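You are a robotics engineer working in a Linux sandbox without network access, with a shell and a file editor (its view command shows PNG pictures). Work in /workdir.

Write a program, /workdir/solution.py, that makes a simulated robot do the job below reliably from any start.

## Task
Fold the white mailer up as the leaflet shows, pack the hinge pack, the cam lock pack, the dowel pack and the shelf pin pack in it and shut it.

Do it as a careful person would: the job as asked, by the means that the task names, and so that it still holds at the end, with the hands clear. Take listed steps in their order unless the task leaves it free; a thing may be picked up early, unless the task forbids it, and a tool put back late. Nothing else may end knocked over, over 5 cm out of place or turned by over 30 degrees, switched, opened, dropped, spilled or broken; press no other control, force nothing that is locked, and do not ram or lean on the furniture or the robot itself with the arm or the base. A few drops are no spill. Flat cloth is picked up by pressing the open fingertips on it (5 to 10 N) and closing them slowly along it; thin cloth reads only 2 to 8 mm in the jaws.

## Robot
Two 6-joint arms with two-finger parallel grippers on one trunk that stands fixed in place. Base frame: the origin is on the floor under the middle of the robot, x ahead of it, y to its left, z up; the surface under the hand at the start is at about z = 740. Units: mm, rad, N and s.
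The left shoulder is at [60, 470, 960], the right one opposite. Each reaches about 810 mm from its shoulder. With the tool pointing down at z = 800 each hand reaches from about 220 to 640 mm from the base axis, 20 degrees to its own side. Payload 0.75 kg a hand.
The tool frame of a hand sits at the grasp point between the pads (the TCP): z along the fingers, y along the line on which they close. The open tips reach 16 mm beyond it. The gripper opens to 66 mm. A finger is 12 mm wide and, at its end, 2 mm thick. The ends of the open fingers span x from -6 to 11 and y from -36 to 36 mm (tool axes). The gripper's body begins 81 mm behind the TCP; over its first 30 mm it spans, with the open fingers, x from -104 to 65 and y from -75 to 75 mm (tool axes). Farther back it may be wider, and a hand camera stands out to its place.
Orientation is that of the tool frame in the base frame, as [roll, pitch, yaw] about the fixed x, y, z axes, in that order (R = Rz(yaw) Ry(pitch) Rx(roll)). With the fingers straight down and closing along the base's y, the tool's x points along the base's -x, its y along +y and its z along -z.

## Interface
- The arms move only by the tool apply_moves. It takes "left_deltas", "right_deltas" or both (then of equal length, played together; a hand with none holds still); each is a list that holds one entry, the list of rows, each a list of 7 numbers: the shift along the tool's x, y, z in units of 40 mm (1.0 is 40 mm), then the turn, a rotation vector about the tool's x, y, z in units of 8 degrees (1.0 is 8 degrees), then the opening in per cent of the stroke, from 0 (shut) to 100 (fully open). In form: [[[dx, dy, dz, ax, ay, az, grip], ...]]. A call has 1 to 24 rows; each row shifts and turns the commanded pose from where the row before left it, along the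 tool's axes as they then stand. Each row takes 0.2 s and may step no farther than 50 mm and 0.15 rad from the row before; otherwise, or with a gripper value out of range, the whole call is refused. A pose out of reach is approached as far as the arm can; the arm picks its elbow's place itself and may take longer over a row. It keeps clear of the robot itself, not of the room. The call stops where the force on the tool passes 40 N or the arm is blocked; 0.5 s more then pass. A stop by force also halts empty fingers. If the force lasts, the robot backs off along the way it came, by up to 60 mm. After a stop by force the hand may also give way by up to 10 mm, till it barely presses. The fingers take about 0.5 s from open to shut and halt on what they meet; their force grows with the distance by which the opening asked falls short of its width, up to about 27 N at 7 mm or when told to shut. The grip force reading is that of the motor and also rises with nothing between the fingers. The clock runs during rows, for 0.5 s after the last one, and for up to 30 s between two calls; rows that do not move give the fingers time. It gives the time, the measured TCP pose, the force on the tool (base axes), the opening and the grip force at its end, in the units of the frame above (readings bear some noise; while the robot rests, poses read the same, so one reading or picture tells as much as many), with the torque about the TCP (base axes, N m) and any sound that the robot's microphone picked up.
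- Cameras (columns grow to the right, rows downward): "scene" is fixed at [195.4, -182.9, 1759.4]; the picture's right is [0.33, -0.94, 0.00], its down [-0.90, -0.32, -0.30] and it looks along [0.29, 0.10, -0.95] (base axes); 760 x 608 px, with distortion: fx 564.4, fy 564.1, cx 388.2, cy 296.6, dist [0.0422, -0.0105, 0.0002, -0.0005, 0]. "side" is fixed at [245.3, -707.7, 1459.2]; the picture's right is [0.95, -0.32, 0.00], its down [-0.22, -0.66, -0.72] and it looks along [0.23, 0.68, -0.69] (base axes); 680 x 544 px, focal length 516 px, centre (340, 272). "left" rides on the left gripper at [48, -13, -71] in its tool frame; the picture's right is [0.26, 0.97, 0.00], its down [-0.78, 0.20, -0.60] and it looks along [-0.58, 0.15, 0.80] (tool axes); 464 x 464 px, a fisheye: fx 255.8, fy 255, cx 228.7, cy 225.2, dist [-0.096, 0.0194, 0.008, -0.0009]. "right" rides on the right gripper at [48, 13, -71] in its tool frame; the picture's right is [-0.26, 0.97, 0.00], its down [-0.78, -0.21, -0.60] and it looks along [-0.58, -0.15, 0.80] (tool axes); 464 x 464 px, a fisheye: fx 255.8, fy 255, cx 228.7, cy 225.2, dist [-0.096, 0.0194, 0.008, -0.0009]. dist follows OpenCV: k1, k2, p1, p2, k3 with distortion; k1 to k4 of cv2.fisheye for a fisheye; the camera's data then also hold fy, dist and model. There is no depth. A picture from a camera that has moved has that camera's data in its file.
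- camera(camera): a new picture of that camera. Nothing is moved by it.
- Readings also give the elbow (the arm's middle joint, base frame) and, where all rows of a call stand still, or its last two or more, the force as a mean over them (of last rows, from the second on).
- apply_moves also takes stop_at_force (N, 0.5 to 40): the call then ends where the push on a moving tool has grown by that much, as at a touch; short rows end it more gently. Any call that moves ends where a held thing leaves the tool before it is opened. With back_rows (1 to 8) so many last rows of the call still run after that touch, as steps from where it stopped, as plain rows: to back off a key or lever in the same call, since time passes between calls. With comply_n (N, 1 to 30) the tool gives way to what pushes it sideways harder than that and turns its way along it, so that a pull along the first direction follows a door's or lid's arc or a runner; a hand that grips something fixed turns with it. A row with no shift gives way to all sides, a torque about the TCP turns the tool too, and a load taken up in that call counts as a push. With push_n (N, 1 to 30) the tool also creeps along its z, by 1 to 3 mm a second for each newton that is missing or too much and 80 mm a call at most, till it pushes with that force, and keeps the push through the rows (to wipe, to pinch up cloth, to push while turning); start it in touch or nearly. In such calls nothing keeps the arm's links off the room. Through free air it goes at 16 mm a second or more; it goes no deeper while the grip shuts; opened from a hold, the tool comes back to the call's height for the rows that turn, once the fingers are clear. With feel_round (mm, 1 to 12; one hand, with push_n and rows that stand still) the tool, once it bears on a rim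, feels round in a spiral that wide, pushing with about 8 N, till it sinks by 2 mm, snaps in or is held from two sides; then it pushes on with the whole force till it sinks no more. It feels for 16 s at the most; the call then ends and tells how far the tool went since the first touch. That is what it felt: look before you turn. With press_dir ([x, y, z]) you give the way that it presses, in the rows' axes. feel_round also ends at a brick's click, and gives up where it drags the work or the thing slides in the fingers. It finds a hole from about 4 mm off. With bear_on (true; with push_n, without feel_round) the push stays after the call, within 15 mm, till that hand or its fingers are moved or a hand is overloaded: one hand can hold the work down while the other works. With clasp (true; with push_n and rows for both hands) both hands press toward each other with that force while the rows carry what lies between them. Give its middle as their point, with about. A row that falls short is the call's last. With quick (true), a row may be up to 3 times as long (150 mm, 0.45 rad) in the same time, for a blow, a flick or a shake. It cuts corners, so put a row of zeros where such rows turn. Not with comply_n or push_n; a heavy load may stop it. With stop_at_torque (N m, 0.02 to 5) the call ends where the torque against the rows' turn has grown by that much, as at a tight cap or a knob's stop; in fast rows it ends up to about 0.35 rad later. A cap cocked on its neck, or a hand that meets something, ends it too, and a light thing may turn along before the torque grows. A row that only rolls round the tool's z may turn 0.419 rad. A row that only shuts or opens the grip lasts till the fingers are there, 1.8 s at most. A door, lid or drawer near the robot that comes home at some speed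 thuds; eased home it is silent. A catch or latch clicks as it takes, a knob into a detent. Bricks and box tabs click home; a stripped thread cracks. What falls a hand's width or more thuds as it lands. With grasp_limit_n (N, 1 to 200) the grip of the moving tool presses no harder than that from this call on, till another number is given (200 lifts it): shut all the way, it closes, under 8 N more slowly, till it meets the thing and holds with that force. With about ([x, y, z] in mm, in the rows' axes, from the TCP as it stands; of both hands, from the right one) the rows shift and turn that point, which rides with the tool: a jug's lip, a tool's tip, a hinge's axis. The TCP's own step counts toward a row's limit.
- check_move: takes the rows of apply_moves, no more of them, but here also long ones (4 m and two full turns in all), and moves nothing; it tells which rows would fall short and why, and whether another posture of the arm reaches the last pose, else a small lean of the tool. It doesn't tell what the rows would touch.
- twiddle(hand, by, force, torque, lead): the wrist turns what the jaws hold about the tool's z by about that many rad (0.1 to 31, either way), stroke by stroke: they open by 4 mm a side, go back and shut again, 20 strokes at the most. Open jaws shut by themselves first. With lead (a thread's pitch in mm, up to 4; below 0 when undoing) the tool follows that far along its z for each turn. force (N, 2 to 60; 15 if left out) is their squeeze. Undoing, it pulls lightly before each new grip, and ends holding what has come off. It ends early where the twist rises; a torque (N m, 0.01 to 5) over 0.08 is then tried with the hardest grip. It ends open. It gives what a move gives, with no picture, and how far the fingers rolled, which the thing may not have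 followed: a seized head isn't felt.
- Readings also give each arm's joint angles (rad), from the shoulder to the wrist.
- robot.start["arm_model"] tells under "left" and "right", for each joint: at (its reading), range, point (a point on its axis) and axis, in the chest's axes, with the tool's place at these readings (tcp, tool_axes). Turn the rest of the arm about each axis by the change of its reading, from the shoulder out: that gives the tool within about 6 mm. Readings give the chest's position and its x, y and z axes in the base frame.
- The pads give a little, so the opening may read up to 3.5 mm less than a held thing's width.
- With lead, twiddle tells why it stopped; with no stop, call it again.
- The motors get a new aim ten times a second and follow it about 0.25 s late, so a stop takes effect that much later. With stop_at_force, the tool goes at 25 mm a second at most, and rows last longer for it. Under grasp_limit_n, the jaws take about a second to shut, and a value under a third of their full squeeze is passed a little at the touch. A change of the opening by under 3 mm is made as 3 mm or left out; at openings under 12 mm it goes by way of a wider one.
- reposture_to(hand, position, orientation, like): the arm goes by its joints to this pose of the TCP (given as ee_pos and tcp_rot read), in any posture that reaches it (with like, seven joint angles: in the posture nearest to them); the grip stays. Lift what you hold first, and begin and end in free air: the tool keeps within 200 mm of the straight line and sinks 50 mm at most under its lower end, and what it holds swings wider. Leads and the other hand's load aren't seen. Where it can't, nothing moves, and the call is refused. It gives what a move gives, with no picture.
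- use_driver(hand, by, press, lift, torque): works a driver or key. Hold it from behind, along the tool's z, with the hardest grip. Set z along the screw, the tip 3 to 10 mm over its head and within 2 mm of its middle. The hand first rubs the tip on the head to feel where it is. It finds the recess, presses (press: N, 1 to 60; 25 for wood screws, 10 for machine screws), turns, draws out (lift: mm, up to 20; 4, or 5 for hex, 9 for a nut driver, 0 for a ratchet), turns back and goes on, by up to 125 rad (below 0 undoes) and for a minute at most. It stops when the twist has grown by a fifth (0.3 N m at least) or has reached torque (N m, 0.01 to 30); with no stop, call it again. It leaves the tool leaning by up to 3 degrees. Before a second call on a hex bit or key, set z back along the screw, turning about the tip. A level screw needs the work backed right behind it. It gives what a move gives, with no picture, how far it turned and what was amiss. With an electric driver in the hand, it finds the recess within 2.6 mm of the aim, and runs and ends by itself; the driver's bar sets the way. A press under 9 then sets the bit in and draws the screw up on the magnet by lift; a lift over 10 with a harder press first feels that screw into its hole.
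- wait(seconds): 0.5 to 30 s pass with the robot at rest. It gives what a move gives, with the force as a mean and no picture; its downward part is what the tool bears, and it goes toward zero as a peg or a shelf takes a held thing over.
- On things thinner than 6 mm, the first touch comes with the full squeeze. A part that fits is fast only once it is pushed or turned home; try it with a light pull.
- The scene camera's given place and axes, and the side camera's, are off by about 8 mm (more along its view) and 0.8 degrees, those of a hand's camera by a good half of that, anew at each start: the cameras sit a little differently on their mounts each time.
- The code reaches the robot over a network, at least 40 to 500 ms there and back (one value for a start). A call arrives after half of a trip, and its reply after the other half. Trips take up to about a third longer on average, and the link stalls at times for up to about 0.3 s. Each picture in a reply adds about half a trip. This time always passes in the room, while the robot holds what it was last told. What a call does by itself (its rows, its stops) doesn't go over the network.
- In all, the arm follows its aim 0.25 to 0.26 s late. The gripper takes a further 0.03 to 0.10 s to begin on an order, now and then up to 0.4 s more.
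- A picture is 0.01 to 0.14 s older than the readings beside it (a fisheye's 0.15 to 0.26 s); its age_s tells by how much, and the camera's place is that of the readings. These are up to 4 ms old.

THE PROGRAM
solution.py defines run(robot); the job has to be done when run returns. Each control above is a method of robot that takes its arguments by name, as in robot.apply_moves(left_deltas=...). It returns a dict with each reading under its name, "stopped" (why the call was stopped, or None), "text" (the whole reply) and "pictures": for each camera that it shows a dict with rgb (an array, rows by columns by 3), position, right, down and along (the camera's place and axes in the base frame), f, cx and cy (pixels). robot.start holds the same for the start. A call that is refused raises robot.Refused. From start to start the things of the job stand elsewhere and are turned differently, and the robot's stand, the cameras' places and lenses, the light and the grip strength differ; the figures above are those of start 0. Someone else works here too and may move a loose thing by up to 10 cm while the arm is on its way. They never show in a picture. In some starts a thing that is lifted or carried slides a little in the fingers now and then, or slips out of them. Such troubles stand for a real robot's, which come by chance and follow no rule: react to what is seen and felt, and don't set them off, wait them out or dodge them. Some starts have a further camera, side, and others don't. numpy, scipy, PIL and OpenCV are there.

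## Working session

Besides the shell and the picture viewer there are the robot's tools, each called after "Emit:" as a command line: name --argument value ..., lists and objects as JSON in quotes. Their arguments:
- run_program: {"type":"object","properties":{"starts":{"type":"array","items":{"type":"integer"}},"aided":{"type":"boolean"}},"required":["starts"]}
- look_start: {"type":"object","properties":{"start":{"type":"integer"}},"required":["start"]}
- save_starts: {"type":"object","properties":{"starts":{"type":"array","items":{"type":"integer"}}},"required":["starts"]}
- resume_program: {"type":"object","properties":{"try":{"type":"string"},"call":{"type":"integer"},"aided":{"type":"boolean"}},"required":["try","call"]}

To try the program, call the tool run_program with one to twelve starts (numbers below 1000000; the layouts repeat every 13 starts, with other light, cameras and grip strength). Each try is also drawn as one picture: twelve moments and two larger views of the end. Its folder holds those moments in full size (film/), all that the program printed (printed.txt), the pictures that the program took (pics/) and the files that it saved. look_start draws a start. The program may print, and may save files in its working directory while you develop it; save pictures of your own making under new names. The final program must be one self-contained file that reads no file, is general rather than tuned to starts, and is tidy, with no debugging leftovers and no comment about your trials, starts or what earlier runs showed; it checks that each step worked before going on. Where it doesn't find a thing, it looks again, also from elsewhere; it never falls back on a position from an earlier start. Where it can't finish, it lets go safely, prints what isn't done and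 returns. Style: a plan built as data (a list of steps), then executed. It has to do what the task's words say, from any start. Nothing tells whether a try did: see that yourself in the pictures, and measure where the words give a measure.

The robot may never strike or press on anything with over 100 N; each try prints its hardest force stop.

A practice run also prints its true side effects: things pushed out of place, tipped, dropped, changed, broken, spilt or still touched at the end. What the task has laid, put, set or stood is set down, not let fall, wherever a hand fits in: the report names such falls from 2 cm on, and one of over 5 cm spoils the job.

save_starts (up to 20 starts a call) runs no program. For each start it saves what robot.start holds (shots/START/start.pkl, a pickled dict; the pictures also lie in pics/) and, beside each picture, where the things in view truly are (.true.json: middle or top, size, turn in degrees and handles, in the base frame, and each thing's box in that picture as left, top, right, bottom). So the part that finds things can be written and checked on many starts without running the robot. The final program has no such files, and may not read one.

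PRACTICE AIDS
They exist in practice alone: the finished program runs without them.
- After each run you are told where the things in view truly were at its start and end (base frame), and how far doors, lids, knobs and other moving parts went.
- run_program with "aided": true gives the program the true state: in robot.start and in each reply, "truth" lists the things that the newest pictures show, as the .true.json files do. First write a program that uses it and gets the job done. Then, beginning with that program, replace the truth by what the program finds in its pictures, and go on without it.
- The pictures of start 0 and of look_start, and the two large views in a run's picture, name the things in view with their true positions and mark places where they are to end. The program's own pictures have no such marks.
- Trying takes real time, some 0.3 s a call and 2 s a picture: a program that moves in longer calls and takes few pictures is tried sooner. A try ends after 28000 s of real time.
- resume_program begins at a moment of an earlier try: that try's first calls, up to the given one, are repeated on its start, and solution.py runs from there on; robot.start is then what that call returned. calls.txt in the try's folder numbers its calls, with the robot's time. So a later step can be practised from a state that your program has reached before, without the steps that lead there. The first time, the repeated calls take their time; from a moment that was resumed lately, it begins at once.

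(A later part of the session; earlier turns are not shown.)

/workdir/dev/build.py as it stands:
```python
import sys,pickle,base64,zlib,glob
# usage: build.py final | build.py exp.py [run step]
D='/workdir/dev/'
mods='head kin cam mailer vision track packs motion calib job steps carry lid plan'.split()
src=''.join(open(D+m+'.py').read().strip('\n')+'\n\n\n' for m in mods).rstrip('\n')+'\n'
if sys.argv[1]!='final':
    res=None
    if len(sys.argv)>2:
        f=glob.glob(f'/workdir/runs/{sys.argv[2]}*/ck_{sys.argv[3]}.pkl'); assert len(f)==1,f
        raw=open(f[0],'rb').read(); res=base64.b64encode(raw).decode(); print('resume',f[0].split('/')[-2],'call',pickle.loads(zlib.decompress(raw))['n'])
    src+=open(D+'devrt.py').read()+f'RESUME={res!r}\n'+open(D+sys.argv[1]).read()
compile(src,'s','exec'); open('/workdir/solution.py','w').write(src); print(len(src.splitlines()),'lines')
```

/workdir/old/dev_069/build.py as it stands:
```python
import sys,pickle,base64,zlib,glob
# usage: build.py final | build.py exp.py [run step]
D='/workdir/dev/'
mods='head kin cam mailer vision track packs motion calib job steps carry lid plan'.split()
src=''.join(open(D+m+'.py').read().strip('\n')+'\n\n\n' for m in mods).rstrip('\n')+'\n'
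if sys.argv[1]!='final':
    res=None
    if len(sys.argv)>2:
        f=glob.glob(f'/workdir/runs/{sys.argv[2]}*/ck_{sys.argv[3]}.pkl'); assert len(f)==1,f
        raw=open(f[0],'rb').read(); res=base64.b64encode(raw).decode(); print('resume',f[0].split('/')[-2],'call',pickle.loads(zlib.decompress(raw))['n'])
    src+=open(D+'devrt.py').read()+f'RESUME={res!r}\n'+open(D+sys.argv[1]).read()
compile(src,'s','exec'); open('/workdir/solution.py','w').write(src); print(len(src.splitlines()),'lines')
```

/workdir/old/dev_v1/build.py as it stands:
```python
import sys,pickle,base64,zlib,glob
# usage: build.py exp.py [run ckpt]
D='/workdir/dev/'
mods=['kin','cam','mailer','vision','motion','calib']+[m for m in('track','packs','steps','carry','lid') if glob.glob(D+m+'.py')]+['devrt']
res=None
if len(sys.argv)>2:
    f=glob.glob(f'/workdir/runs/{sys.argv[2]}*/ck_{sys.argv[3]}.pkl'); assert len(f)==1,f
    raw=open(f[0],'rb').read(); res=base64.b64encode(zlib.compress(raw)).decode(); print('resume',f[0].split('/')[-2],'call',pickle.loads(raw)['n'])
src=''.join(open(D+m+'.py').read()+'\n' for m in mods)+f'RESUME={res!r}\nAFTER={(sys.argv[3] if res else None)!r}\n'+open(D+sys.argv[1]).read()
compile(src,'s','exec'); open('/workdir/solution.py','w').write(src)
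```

```bash
cd /workdir; python3 dev/build.py final; cp solution.py old/final_a.py; sed -n 1,620p solution.py
```

```text
1839 lines
"""Folds a roll-end mailer from its flat blank, packs four packs in it and shuts it.

The arms and cameras are first calibrated on the blank. Then the steps of PLAN are carried out one by one; after each
a jointed model of the mailer is fitted to new pictures, and the step is tried again if its folds are not as they
should be. Lengths are in mm, forces in N, folds in degrees.
"""
import re
from collections import namedtuple
from contextlib import suppress

import cv2
import numpy as np
from scipy.optimize import least_squares
from scipy.spatial.distance import cdist
from scipy.spatial.transform import Rotation as Rot


class Unfinished(Exception):
    """The job cannot go on."""


class Mishap(Exception):
    """A step went wrong and has to be tried again."""


# ---------------------------------------------------------------- geometry
OUT, BACK, UP = np.eye(3)
DOWN = np.diag([-1.0, 1.0, -1.0])


def rz(a):
    c, s = np.cos(a), np.sin(a)
    return np.array([[c, -s, 0], [s, c, 0], [0, 0, 1.0]])


def ry(a):
    c, s = np.cos(a), np.sin(a)
    return np.array([[c, 0, s], [0, 1.0, 0], [-s, 0, c]])


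def rx(a):
    c, s = np.cos(a), np.sin(a)
    return np.array([[1.0, 0, 0], [0, c, -s], [0, s, c]])


def rexp(v):
    return cv2.Rodrigues(np.array(v, float))[0]


def rlog(R):
    return Rot.from_matrix(R).as_rotvec()


def unit(v):
    v = np.asarray(v, float)
    return v / np.linalg.norm(v)


def nudged(pose, x):
    """A pose, shifted by the first three numbers and turned by the next three."""
    return pose[0] + x[:3], rexp(x[3:6]) @ pose[1]


def pose_gap(a, b):
    return np.r_[a[0] - b[0], rlog(a[1] @ b[1].T)]


def aimed(toward, camera_side):
    """Tool axes with the fingers along one direction and the hand camera (tool x) toward another."""
    z = unit(toward)
    x = unit(np.asarray(camera_side, float) - z * np.dot(camera_side, z))
    return np.column_stack([x, np.cross(z, x), z])


def leaning(degrees, toward):
    """The direction from the finger ends to the wrist, so far from upright."""
    a = np.radians(degrees)
    return np.cos(a) * UP + np.sin(a) * unit(toward)


def heading(degrees):
    return rz(np.radians(degrees)) @ OUT


# ---------------------------------------------------------------- the arms' joints
HANDS = ('left', 'right')
OTHER = {'left': 'right', 'right': 'left'}
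SIDE = {'left': -1.0, 'right': 1.0}
UPPER_ARM = np.array([59.6, 0.0, 300.0])
FOREARM, HAND = 300.0, 199.8
Q_LOW = np.array([-3.054, -1.815, 0.035, -3.054, -1.832, -3.054])
Q_HIGH = np.array([3.054, 1.221, 3.106, 3.054, 2.199, 3.054])


def shoulder(hand):
    return np.array([60.0, -470.0 * SIDE[hand], 960.0])


def chain(hand, q):
    """Points on the six joint axes, the axes, and the tool's pose."""
    s = SIDE[hand]
    R1 = rz(s * q[0])
    R2 = R1 @ ry(q[1])
    R3 = R2 @ ry(q[2])
    R4 = R3 @ rz(s * q[3])
    R5 = R4 @ ry(q[4])
    R6 = R5 @ rz(s * q[5])
    S = shoulder(hand)
    E = S + R2 @ UPPER_ARM
    W = E + R3[:, 2] * FOREARM
    points = np.array([S, S, E, W, W, W])
    axes = np.array([s * R1[:, 2], R1[:, 1], R1[:, 1], s * R3[:, 2], R4[:, 1], s * R5[:, 2]])
    return points, axes, W + R6[:, 2] * HAND, R6


def fk(hand, q):
    return chain(hand, q)[2:]


def weight_torques(hand, q):
    """About how hard the arm's own weight loads each joint (N m)."""
    points, axes, p, R = chain(hand, q)
    S, E, W = points[[0, 2, 3]]
    torques = np.zeros(6)
    for mass, middle, joints in ((0.8, S + 0.7 * (E - S), 2), (0.75, E + 0.55 * (W - E), 4), (1.0, p + R @ [-12, 0, -110], 6)):
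        torques[:joints] += np.sum(axes * np.cross(middle - points, [0, 0, -0.00981 * mass]), 1)[:joints]
    return torques


def ik(hand, p, R):
    """Elbow-up, wrist-down joint angles for a tool pose (the nearest ones if it is out of reach)."""
    s = SIDE[hand]
    w = np.asarray(p, float) - R[:, 2] * HAND - shoulder(hand)
    azimuth = np.arctan2(w[1], w[0])
    r, d = np.hypot(w[0], w[1]), np.linalg.norm(w)
    a, bend = np.linalg.norm(UPPER_ARM), np.arctan2(UPPER_ARM[0], UPPER_ARM[2])
    elbow = np.arccos(np.clip((d * d - a * a - FOREARM ** 2) / (2 * a * FOREARM), -1, 1))
    lift = np.arctan2(r, w[2]) - np.arctan2(FOREARM * np.sin(elbow), a + FOREARM * np.cos(elbow)) - bend
    elbow += bend
    M = (rz(azimuth) @ ry(lift + elbow)).T @ R
    return np.array([s * azimuth, lift, elbow, s * np.arctan2(M[1, 2], M[0, 2]),
                     np.arccos(np.clip(M[2, 2], -1, 1)), s * np.arctan2(M[2, 1], -M[2, 0])])


def joints_of(reply, hand):
    return np.delete(np.array(reply[hand + '_joint angles'], float), 2)


def pose_of(reply, hand):
    return (np.array(reply[hand + '_ee_pos'], float),
            Rot.from_euler('xyz', reply[hand + '_tcp_rot']).as_matrix())


# ---------------------------------------------------------------- cameras
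class View:
    """A picture with the pose and lens of its camera. clear is 0 where the camera only ever sees its own hand."""

    def __init__(self, picture, pose=None, clear=None):
        self.rgb = picture['rgb']
        self.clear = np.ones(self.rgb.shape[:2], np.float32) if clear is None else clear
        self.focal = np.array([picture['f'], picture.get('fy', picture['f'])], float)
        self.centre = np.array([picture['cx'], picture['cy']], float)
        self.fisheye = picture.get('model') == 'fisheye'
        self.dist = np.array(picture.get('dist', np.zeros(5)), float)
        if pose is None:
            u, _, vt = np.linalg.svd(np.column_stack([picture['right'], picture['down'], picture['along']]))
            pose = np.array(picture['position'], float), u @ vt
        self.p, self.R = pose

    def project(self, points, pose=None):
        p, R = pose or (self.p, self.R)
        c = (np.asarray(points, float) - p) @ R
        k = self.dist
        if self.fisheye:
            r = np.maximum(np.hypot(c[..., 0], c[..., 1]), 1e-9)
            t = np.minimum(np.arctan2(r, c[..., 2]), 1.6)
            t2 = t * t
            xy = c[..., :2] * (t * (1 + t2 * (k[0] + t2 * (k[1] + t2 * (k[2] + t2 * k[3])))) / r)[..., None]
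        else:
            x, y = c[..., 0] / c[..., 2], c[..., 1] / c[..., 2]
            r2 = x * x + y * y
            g = 1 + r2 * (k[0] + r2 * (k[1] + r2 * k[4]))
            xy = np.stack([x * g + 2 * k[2] * x * y + k[3] * (r2 + 2 * x * x),
                           y * g + k[2] * (r2 + 2 * y * y) + 2 * k[3] * x * y], -1)
        return xy * self.focal + self.centre

    def rays(self, pixels):
        xy = ((np.asarray(pixels, float) - self.centre) / self.focal).reshape(-1, 1, 2)
        if self.fisheye:
            xy = cv2.fisheye.undistortPoints(xy, np.eye(3), self.dist)
        else:
            xy = cv2.undistortPoints(xy, np.eye(3), self.dist)
        d = np.column_stack([xy.reshape(-1, 2), np.ones(len(xy))]) @ self.R.T
        return d / np.linalg.norm(d, axis=1, keepdims=True)

    def on_plane(self, pixels, z):
        d = self.rays(pixels)
        return self.p + d * ((z - self.p[2]) / d[:, 2:])


def pixels_at(image, uv):
    if not uv.size:
        return np.zeros(uv.shape[:-1] + image.shape[2:])
    flat = uv.reshape(-1, uv.shape[-2], 2).astype(np.float32)
    return cv2.remap(image, flat[..., 0], flat[..., 1], cv2.INTER_LINEAR).reshape(uv.shape[:-1] + image.shape[2:])


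def clear_of_hand(views):
    """What is dark in all of a hand camera's pictures is the hand itself."""
    light = np.max([cv2.blur(view.rgb.max(2), (3, 3)) / np.percentile(view.rgb.max(2), 70) for view in views], 0)
    hand = cv2.morphologyEx((light < 0.45).astype(np.uint8), cv2.MORPH_CLOSE, np.ones((9, 9), np.uint8))
    return 1 - cv2.dilate(hand, np.ones((11, 11), np.uint8)).astype(np.float32)


# ---------------------------------------------------------------- the mailer
# Blank coordinates: origin in the middle of the bottom, x to the right, y toward the lid, z up
# from the card's middle plane. Only the right half is listed; the left one is its mirror image.

TABLE = 740.0
CARD = 2.8
HALF_OUTLINE = np.array([
    (0, -104.5), (5.5, -106), (9.3, -110), (10.5, -115), (95, -115), (95, -113.5), (122, -111),
    (147, -97.5), (147, -62), (144, -59.5), (147, -57.5), (157.5, -57.5), (157.5, -54), (221, -50.5),
    (221, 50.5), (157.5, 54), (157.5, 57.5), (147, 57.5), (144, 59.5), (147, 62), (147, 97.5),
    (122, 111), (97, 113.5), (97, 119), (108, 125), (122, 141), (137, 166), (137, 201), (88, 218.5),
    (88, 225), (82.5, 225), (82.5, 255), (80, 266), (71, 274.5), (60, 277), (0, 277)], float)
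SLOTS = [np.array([(88.7, y - 11.7), (88.7, y + 11.7), (93.3, y + 11.7), (93.3, y - 11.7), (88.7, y - 11.7)])
         for y in (-30, 30)]


def mirrored(half):
    return list(half) + [(-x, y) for x, y in half[::-1]]


def make_panels():
    """name: (parent, point on the crease, direction away from the crease, corners)."""
    panels = {
        'bottom': (None, (0, 0), (0, 1), mirrored([(98.2, -56.6), (98.2, 56.6)])),
        'front': ('bottom', (0, -56.6), (0, -1), mirrored([(95, -115), (95, -56.6)])),
        'back': ('bottom', (0, 56.6), (0, 1), mirrored([(95, 56.6), (95, 115.3)])),
        'lid': ('back', (0, 115.3), (0, 1), mirrored([(87.5, 115.3), (87.5, 225.5)])),
        'flap': ('lid', (0, 225.5), (0, 1), mirrored([(82.5, 225.5), (82.5, 255), (80, 266), (71, 274.5), (60, 277)])),
    }
    for side, s in (('left', -1), ('right', 1)):
        for name, parent, x, corners in (
                ('front ear', 'front', 95, [(95, -113.5), (122, -111), (147, -97.5), (147, -62), (144, -59.5), (95, -58.5)]),
                ('back ear', 'back', 95, [(95, 58.5), (144, 59.5), (147, 62), (147, 97.5), (122, 111), (95, 113.5)]),
                ('outer', 'bottom', 98.2, [(98.2, -57.5), (157.5, -57.5), (157.5, 57.5), (98.2, 57.5)]),
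                ('top', side + ' outer', 157.5, [(157.5, -54), (164.4, -53.6), (164.4, 53.6), (157.5, 54)]),
                ('inner', side + ' top', 164.4, [(164.4, -53.6), (221, -50.5), (221, 50.5), (164.4, 53.6)]),
                ('wing', 'lid', 87.5, [(87.5, 117), (97, 119), (108, 125), (122, 141), (137, 166), (137, 201), (87.5, 218.5)])):
            panels[side + ' ' + name] = (parent, (s * x, 0), (s, 0), [(s * u, v) for u, v in corners[::s]])
    return panels


PANELS = make_panels()


class Mailer:
    """Where the mailer lies and how far each crease is folded (degrees)."""

    def __init__(self, x, y, yaw, folds=None):
        self.x, self.y, self.yaw = x, y, yaw
        self.folds = {**dict.fromkeys(PANELS, 0.0), **(folds or {})}

    def folded(self, folds):
        return Mailer(self.x, self.y, self.yaw, {**self.folds, **folds})

    def lies_at(self, other, mm, degrees):
        return np.hypot(self.x - other.x, self.y - other.y) <= mm and abs(self.yaw - other.yaw) <= np.radians(degrees)

    def frames(self):
        """For each panel, the shift and turn that take blank coordinates on it to the room."""
        frames = {'bottom': (np.array([self.x, self.y, TABLE + CARD / 2]), rz(self.yaw))}
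        for panel, (parent, (u, v), (du, dv), _) in list(PANELS.items())[1:]:
            p, R = frames[parent]
            turn, crease = rexp(np.radians(self.folds[panel]) * np.array([dv, -du, 0.0])), np.array([u, v, 0.0])
            frames[panel] = p + R @ (crease - turn @ crease), R @ turn
        return frames

    def frame(self, panel='bottom'):
        return self.frames()[panel]

    def at(self, point, panel='bottom'):
        p, R = self.frame(panel)
        return p + np.asarray(point, float) @ R.T

    def along(self, direction, panel='bottom'):
        return np.asarray(direction, float) @ self.frame(panel)[1].T


def outline_samples(step=5.0):
    """Points along the flat blank's cut edges, with their outward normals."""
    points, normals = [], []
    for line in [HALF_OUTLINE] + SLOTS:
        for a, b in zip(line[:-1], line[1:]):
            length = np.linalg.norm(b - a)
            if length < 5:
                continue
            t = (b - a) / length
            for u in np.linspace(0, length, max(1, int((length - 3) / step)) + 2)[1:-1]:
                for s in (1, -1):
                    points.append([s * (a[0] + t[0] * u), a[1] + t[1] * u, CARD / 2])
                    normals.append([s * t[1], -t[0], 0])
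    return np.array(points), np.array(normals)


# ---------------------------------------------------------------- seeing the flat blank and the fingers
FINGER_EDGES = np.array([(7.8, 0.5, 16.4), (-2.1, 0.05, 15.6), (19, 25.5, -39), (-26.5, 6.9, -52.5)])
POSE_SCALE = np.array([1, 1, 1, 0.005, 0.005, 0.005])


def card_images(view):
    """How white each pixel is (1 for lit card), and where no part of the robot is in the way."""
    smooth = cv2.GaussianBlur(view.rgb.astype(np.float32), (0, 0), 0.7)
    white = 0.6 * smooth[..., 2] + 0.4 * smooth[..., 1]
    level = np.percentile(white, 97)
    dark = cv2.morphologyEx((smooth.max(2) < 0.36 * level).astype(np.uint8), cv2.MORPH_OPEN, np.ones((7, 7), np.uint8))
    return white / level, 1 - cv2.dilate(dark, np.ones((7, 7), np.uint8)).astype(np.float32)


def find_edges(view, pose, image, clear, points, tangents, inside, reach, contrast=0.05):
    """Searches across each model edge for the steepest fall in the image, seen from inside."""
    uv = view.project(points, pose)
    t = view.project(points + 0.5 * tangents, pose) - uv
    t /= np.linalg.norm(t, axis=1, keepdims=True) + 1e-9
    n = np.column_stack([t[:, 1], -t[:, 0]])
    n *= np.where(np.sum(n * (uv - view.project(inside, pose)), 1) < 0, -1, 1)[:, None]
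    s = np.arange(-reach - 1, reach + 1.01, 0.5)
    line = uv[:, None] + n[:, None] * s[None, :, None]
    profile = sum(pixels_at(image, line + k * t[:, None]) for k in (-1, 0, 1)) / 3
    free = pixels_at(clear, line) > 0.99
    fall = (profile[:, :-2] - profile[:, 2:]) * (free[:, :-2] & free[:, 2:])
    k = np.clip(np.argmax(fall * (1 - 0.3 * (s[1:-1] / (reach + 1)) ** 2), 1), 1, fall.shape[1] - 2)
    a, b, c = (fall[np.arange(len(k)), k + j] for j in (-1, 0, 1))
    offset = s[k + 1] + 0.25 * np.clip((a - c) / np.minimum(a - 2 * b + c, -1e-6), -2, 2)
    found = (b > contrast) & (a > 0) & (c > 0) & (b >= a) & (b >= c) & free[:, len(s) // 2]
    return uv + n * offset[:, None], n, found


def fit_camera(view, pose, image, clear, points, tangents, inside, reaches, leash=None):
    """Moves a camera's pose till known edges lie on the picture's. Gives pose, information, inliers."""
    first = pose
    for reach in reaches:
        target, n, found = find_edges(view, pose, image, clear, points, tangents, inside, reach)
        if found.sum() < 15:
            return pose, np.zeros((6, 6)), 0

        def misfit(x):
            p, R = nudged(pose, x)
            gaps = np.sum((view.project(points[found], (p, R)) - target[found]) * n[found], 1)
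            return np.r_[gaps, 0 * x if leash is None else np.r_[p - first[0], rlog(R @ first[1].T)] * leash]

        fit = least_squares(misfit, np.zeros(6), loss='cauchy', f_scale=reach / 4, x_scale=POSE_SCALE)
        pose = nudged(pose, fit.x)
< truncated lines 357-363 >
...les()
    points, normals = mailer.at(points), mailer.along(normals)
    pose = view.p, view.R
    for step, count in ((2.0, int(search / 2)), (0.7, 2 if search else 0)):
        angles = np.radians(step * np.arange(-count, count + 1))
        pairs = np.stack([points - 3 * step * normals, points + 3 * step * normals])[:, ::2]
        pivot = pose[0] + pose[1] @ [0, -15, 80]
        turns = Rot.from_rotvec(np.stack(np.meshgrid(angles, angles, angles), -1).reshape(-1, 3)).as_matrix()
        poses = [(pivot + turn @ (pose[0] - pivot), turn @ pose[1]) for turn in turns]

        def contrast(candidate):
            uv = view.project(pairs, candidate)
            inner, outer = pixels_at(white, uv)
            return np.sum(np.clip(inner - outer, -0.2, 0.2) * pixels_at(clear, uv).min(0))

        pose = max(poses, key=contrast)
    return fit_camera(view, pose, white, clear, points, np.cross(UP, normals), points - normals, (10, 7, 4, 3, 2))


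def camera_from_fingers(view, mount, opening):
    """The true pose of a hand camera in its tool frame, from the outline of the open fingers."""
    near, far, back, root = FINGER_EDGES
    points, tangents, inside = [], [], []
    for s in (1, -1):
        flip, shift = np.array([1, s, 1]), np.array([0, opening / 2, 0])
        for a, b, parts in ((near, far, (0.25, 0.5, 0.75)), (near, back, np.linspace(0.06, 0.7, 10)),
                            (far, root, np.linspace(0.06, 0.8, 10))):
            for u in parts:
                points.append((a + u * (b - a) + shift) * flip)
                tangents.append(unit(b - a) * flip)
                inside.append((FINGER_EDGES.mean(0) + shift) * flip)
    grey = cv2.GaussianBlur(view.rgb.astype(np.float32).mean(2), (0, 0), 0.7)
    darkness = -np.minimum(grey / np.percentile(grey, 90), 0.62)
    pose = mount
    for image, reaches in ((darkness, (28, 20, 12, 6)), (-grey / np.percentile(grey, 90), (3, 2))):
        pose, information, count = fit_camera(view, pose, image, np.ones_like(grey), np.array(points), np.array(tangents),
                                              np.array(inside), reaches, 0.15 / np.array([4, 4, 4, 0.006, 0.006, 0.006]))
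    return pose, information, count


def find_blank(view):
    """Searches a picture for the flat blank. Gives the mailer and the share of its outline seen."""
    white, clear = card_images(view)
    mm = 4.0
    grid = np.stack(np.meshgrid(np.arange(-200, 1100, mm), np.arange(-800, 800, mm), [TABLE + CARD], indexing='ij'), -1)[:, :, 0]
    white, clear = pixels_at(white, view.project(grid)), pixels_at(clear, view.project(grid)) > 0.99
    points, normals = outline_samples(8.0)
    best = (-np.inf, None)
    xs, ys = np.meshgrid(np.arange(200, 600, mm), np.arange(-300, 300, mm), indexing='ij')
    i0, j0 = np.rint((np.array([200, -300]) - grid[0, 0, :2]) / mm).astype(int)
    for yaw in np.radians(np.arange(-180, 180, 3.0)):
        inner, outer = (np.rint((points + d * normals) @ rz(yaw).T / mm).astype(int) for d in (-7, 7))
        score = np.zeros(xs.shape, np.float32)
        for a, b in zip(inner, outer):
            wa, wb = (np.s_[i0 + c[0]:i0 + c[0] + xs.shape[0], j0 + c[1]:j0 + c[1] + xs.shape[1]] for c in (a, b))
            score += np.clip(white[wa] - white[wb], -0.15, 0.15) * (clear[wa] & clear[wb])
        k = np.unravel_index(np.argmax(score), score.shape)
        if score[k] > best[0]:
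            best = score[k], Mailer(xs[k], ys[k], yaw)
    return best[1], best[0] / (0.15 * len(points))


# ---------------------------------------------------------------- following the mailer as it is folded
PANEL_NAMES = list(PANELS)
RIM_STEP = 6.0
LEAST_CLARITY = 0.36
FOLD_RANGES = {'front': (0, 110), 'back': (0, 100), 'lid': (-14, 94), 'flap': (0, 124), 'ear': (-40, 110), 'wing': (-8, 128),
               'outer': (0, 92), 'top': (0, 92), 'inner': (0, 92)}


def panel_map():
    """The blank drawn at two pixels a millimetre: the number of the panel at each, or -1."""
    image = np.full((1200, 1200), -1, np.int16)
    for number, (*_, corners) in enumerate(PANELS.values()):
        cv2.fillPoly(image, [np.rint(np.array(corners) * 2 + 600).astype(np.int32)], number)
    return image


PANEL_MAP = panel_map()


def panel_at(points):
    return PANEL_MAP[tuple(np.clip(points[..., k] * 2 + 600.5, 0, 1199).astype(int) for k in (1, 0))]


def panel_rims():
    """Points round each panel, on both faces and on the fluted cut edge between them:
    place, outward direction, the panel, and the panel that hinges there or -1."""
    rims = []
    lines = [corners + corners[:1] for *_, corners in PANELS.values()] + [slot[::-s] * (s, 1) for slot in SLOTS for s in (1, -1)]
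    for number, line in enumerate(lines):
        number *= number < len(PANELS)
        for a, b in zip(np.array(line[:-1], float), np.array(line[1:], float)):
            count = int(np.linalg.norm(b - a) / RIM_STEP + 0.2)
            for u in (np.arange(count) + 0.5) / count:
                point, outward = np.append(a + u * (b - a), 0), np.cross(np.append(unit(b - a), 0), UP)
                parent, child = sorted((number, panel_at(point + outward)))
                hinge = child if parent >= 0 and PANEL_NAMES[parent] == PANELS[PANEL_NAMES[child]][0] else -1
                rims += [(point + face * CARD / 2 * UP, outward, number, hinge) for face in (1, -1, 0)
                         if face or hinge < 0 and abs(outward[1]) > 0.6]
    return [np.array(column) for column in zip(*rims)]


RIM, RIM_OUT, RIM_PANEL, RIM_HINGE = panel_rims()
FLUTED = RIM[:, 2] == 0


def rims_of(mailer):
    """The rim points in the room with their tangents, and the panels' frames."""
    p, R = (np.array(part) for part in zip(*mailer.frames().values()))
    turn = R[RIM_PANEL]
    return p[RIM_PANEL] + np.einsum('nij,nj->ni', turn, RIM), np.einsum('nij,nj->ni', turn, np.cross(UP, RIM_OUT)), p, R


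class Edges:
    """The edges in a picture, each by how clearly it stands out from those beside it."""

    def __init__(self, view):
        self.view = view
        log = np.log(cv2.GaussianBlur(view.rgb.astype(np.float32), (0, 0), 0.8) + 30)
        gx, gy = (cv2.Sobel(log, cv2.CV_32F, *order) / 8 for order in ((1, 0), (0, 1)))
        tensor = np.stack([gx * gx, 2 * gx * gy, gy * gy], -1).mean(2)
        tensor /= cv2.dilate(tensor[..., 0] + tensor[..., 2], np.ones((5, 5)))[..., None] + 0.018 ** 2
        grain = cv2.cornerMinEigenVal(np.log(cv2.GaussianBlur(view.rgb[..., 0].astype(np.float32), (0, 0), 0.6) + 30), 3)
        flutes = np.clip(np.sqrt(np.abs(grain)) / 0.07 - 0.25, 0, 1.3)
        images = np.dstack([tensor, 3 * (flutes - cv2.GaussianBlur(flutes, (0, 0), 4))])
        self.images = {blur: cv2.GaussianBlur(images, (0, 0), blur) * max(blur, 1) for blur in (0.5, 1.5)}

    def strength(self, uv, normals, fluted, blur=0.5):
        """A rim shows as a change across it, cut flutes as a row of dashes."""
        x, y, (xx, xy, yy, flutes) = normals[..., 0], normals[..., 1], np.moveaxis(pixels_at(self.images[blur], uv), -1, 0)
        across = xx * x * x + xy * x * y + yy * y * y
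        return np.where(fluted, flutes, across - 0.5 * (xx + yy - across))

    def project(self, points, tangents):
        """Pixels, normals and pixels a millimetre (one at the most) of points on lines."""
        uv = self.view.project(points)
        along = self.view.project(points + tangents) - uv
        length = np.linalg.norm(along, axis=1) + 1e-9
        return uv, along[:, ::-1] * (1, -1) / length[:, None], np.minimum(length, 1.0)

    def in_sight(self, mailer, rims):
        """Which rim points the camera sees, their pixels, the normals there, and how much each counts."""
        points, tangents, p, R = rims
        eye = np.einsum('kij,ki->kj', R, self.view.p - p)
        sight = eye[RIM_PANEL] - RIM
        facing, thickness = sight[:, 2] * RIM[:, 2] > 0, np.sum(sight * RIM_OUT, 1) * CARD * self.view.focal[0] / np.sum(sight ** 2, 1)
        bent = np.abs(list(mailer.folds.values()))[RIM_HINGE] > 25
        seen = np.flatnonzero(np.where(RIM_HINGE < 0, facing | (thickness > 0.8), facing & bent))
        inner = points[seen] - 2 * np.einsum('nij,nj->ni', R[RIM_PANEL[seen]], RIM_OUT[seen])
        local, numbers = (inner - p[:, None]) @ R, np.arange(len(p))[:, None]
        share = local[..., 2] / (local[..., 2] - eye[:, 2:])
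        crossing = panel_at(local + share[..., None] * (eye[:, None] - local))
        seen = seen[~np.any((share > 0) & (share < 1) & (crossing == numbers) & (RIM_PANEL[seen] != numbers), 0)]
        seen = seen[pixels_at(self.view.clear, self.view.project(points[seen])) > 0.99]
        uv, normals, weights = self.project(points[seen], tangents[seen])
        for kind in (FLUTED[seen], ~FLUTED[seen]):
            crowd = np.exp(-cdist(uv[kind], uv[kind], 'sqeuclidean').astype(np.float32).clip(0, 200) / 12) @ weights[kind]
            weights[kind] /= np.maximum(crowd, 1)
        return seen, uv, normals, weights


def match(pictures, mailer, blur=0.5, par=0.2):
    """By how much the edges at the mailer's rims are stronger than par, and how many of them are in sight."""
    rims, total, count = rims_of(mailer), 0.0, 1e-9
    for edges in pictures:
        seen, uv, normals, weights = edges.in_sight(mailer, rims)
        total, count = total + weights @ (edges.strength(uv, normals, FLUTED[seen], blur) - par), count + weights.sum()
    return total, count


def search_pose(pictures, mailer, doubtful, reach, degrees):
    """Tries the mailer at all places and turns within reach. Gives the best three that lie well apart."""
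    rims, middle, turns = rims_of(mailer), mailer.at((0, 0, 0)), np.radians(np.arange(-degrees, degrees + 1, 2.0))
    sure = np.all(rims[0] == rims_of(mailer.folded(dict.fromkeys(doubtful, 200.0)))[0], 1)
    shifts = np.stack(np.meshgrid(*[np.arange(-reach, reach + 1, 3.0)] * 2, [0.0]), -1).reshape(-1, 1, 3)
    scores, found = np.zeros((len(turns), len(shifts))), []
    for edges in pictures:
        seen, _, _, weights = edges.in_sight(mailer, rims)
        seen, weights = seen[sure[seen]][::2], weights[sure[seen]][::2]
        for score, turn in zip(scores, turns):
            points = middle + (rims[0][seen] - middle) @ rz(turn).T
            normals = edges.project(points, rims[1][seen] @ rz(turn).T)[1]
            score += edges.strength(edges.view.project(points + shifts), normals, FLUTED[seen], 1.5) @ weights
    for _ in range(3):
        turn, shift = np.unravel_index(np.argmax(scores), scores.shape)
        found.append(Mailer(*(middle + shifts[shift, 0])[:2], mailer.yaw + turns[turn], mailer.folds))
        scores[:, np.linalg.norm(shifts - shifts[shift], axis=2)[:, 0] < 7] = -np.inf
    return found


def refine(pictures, mailer, expected, spreads, widths):
    """Draws the rims onto the nearby edges by moving the mailer and those folds that have a spread (degrees)."""
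    names, offsets = list(spreads), np.arange(-9, 9.1, 0.5)
    leash = np.r_[1e-4, 1e-4, 1e-4, [spreads[name] ** -2.0 for name in names], [4.0] * 3 * len(pictures)]
    size = 3 + len(names)

    def moved(x):
        return Mailer(mailer.x + x[0], mailer.y + x[1], mailer.yaw + np.radians(x[2]), mailer.folds).folded(
            {name: mailer.folds[name] + change for name, change in zip(names, x[3:])})

    for width in widths:
        rims, slopes, profiles = rims_of(mailer), [], []
        changes = np.array([rims_of(moved(0.1 * x))[0] for x in np.eye(size)])
        for k, edges in enumerate(pictures):
            seen, uv, normals, weights = edges.in_sight(mailer, rims)
            view, slope = edges.view, np.zeros((len(leash), len(seen)))
            slope[:size] = np.sum((view.project(changes[:, seen]) - uv) * normals, -1) / 0.1
            for axis in range(3 * view.fisheye):
                turned = view.p, rexp(np.radians(0.1) * np.eye(3)[axis]) @ view.R
                slope[size + 3 * k + axis] = np.sum((view.project(rims[0][seen], turned) - uv) * normals, -1) / 0.1
            slopes.append(slope.T)
            profiles.append(weights[:, None] * np.maximum(edges.strength(
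                uv[:, None] + offsets[:, None] * normals[:, None], normals[:, None], FLUTED[seen, None]), 0) ** 2)
        slopes, profiles, x = np.vstack(slopes), np.vstack(profiles), np.zeros(len(leash))
        home = np.r_[0, 0, 0, [expected.folds[name] - mailer.folds[name] for name in names], [0] * 3 * len(pictures)]
        for _ in range(12):
            pulls = 0.1 * profiles * np.exp(-0.5 * ((offsets - (slopes @ x)[:, None]) / width) ** 2) / width ** 2
            x = np.linalg.solve(slopes.T * pulls.sum(1) @ slopes + np.diag(leash), slopes.T @ (pulls @ offsets) + leash * home)
        mailer = moved(x)
    return mailer


def follow_mailer(views, before, hopes, reach=21.0, degrees=8.0, locked=()):
    """The mailer as the pictures show it, and how strong the edges at its rims are on average.
    hopes: for the folds that may have changed, the angles that they should have now. locked: those that cannot change."""
    hopes = {name: hope for name, hope in hopes.items() if name not in locked}
    pictures, expected = [Edges(view) for view in views], before.folded(hopes)
    spreads = {name: 30.0 if name in hopes else 3.0 for name, fold in expected.folds.items()
               if name in hopes or fold and name not in locked}

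    def merit(mailer, blur=0.5):
        surprise = sum(min(abs(mailer.folds[name] - hope) / 15, 1) for name, hope in hopes.items())
        return match(pictures, mailer, blur)[0] - 3 * surprise

    def scan(mailer, blur):
        for name in sorted(hopes, key=PANEL_NAMES.index):
            low, high = FOLD_RANGES[name.split()[-1]]
            tries = [mailer.folded({name: fold}) for fold in np.arange(low, high + 1, 2.0 if name in ('back', 'lid') else 4.0)]
            mailer = max([mailer] + tries, key=lambda shape: merit(shape, blur))
        return mailer

    places = search_pose(pictures[:1] if reach > 50 else pictures, expected, hopes, reach, degrees)
    starts = [expected, before, places[0].folded(before.folds)] + [scan(mailer, 1.5) for mailer in places]
    best = max((refine(pictures, mailer, expected, spreads, (2.0, 1.2)) for mailer in starts), key=merit)
    best = refine(pictures, scan(best, 0.5), expected, spreads, (1.2, 0.8))
    total, count = match(pictures, best, par=0.0)
    return best, total / count


# ---------------------------------------------------------------- finding the packs
# name: length, width and height, and how the carton's colour (log red/green, log green/blue) differs from the table's.
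PACKS = {'hinge pack': ((76.0, 45.0, 22.0), (-0.42, -0.49)), 'cam lock pack': ((64.0, 40.0, 18.0), (0.54, -0.03)),
         'dowel pack': ((68.0, 38.0, 18.0), (0.09, 0.5)), 'shelf pin pack': ((55.0, 36.0, 17.0), (-0.47, 0.18))}
WORKTOP = (170.0, 760.0), (-620.0, 620.0)
Pack = namedtuple('Pack', 'x y yaw level score', defaults=(0.0, 1.0))


def pack_images(view, name):
```

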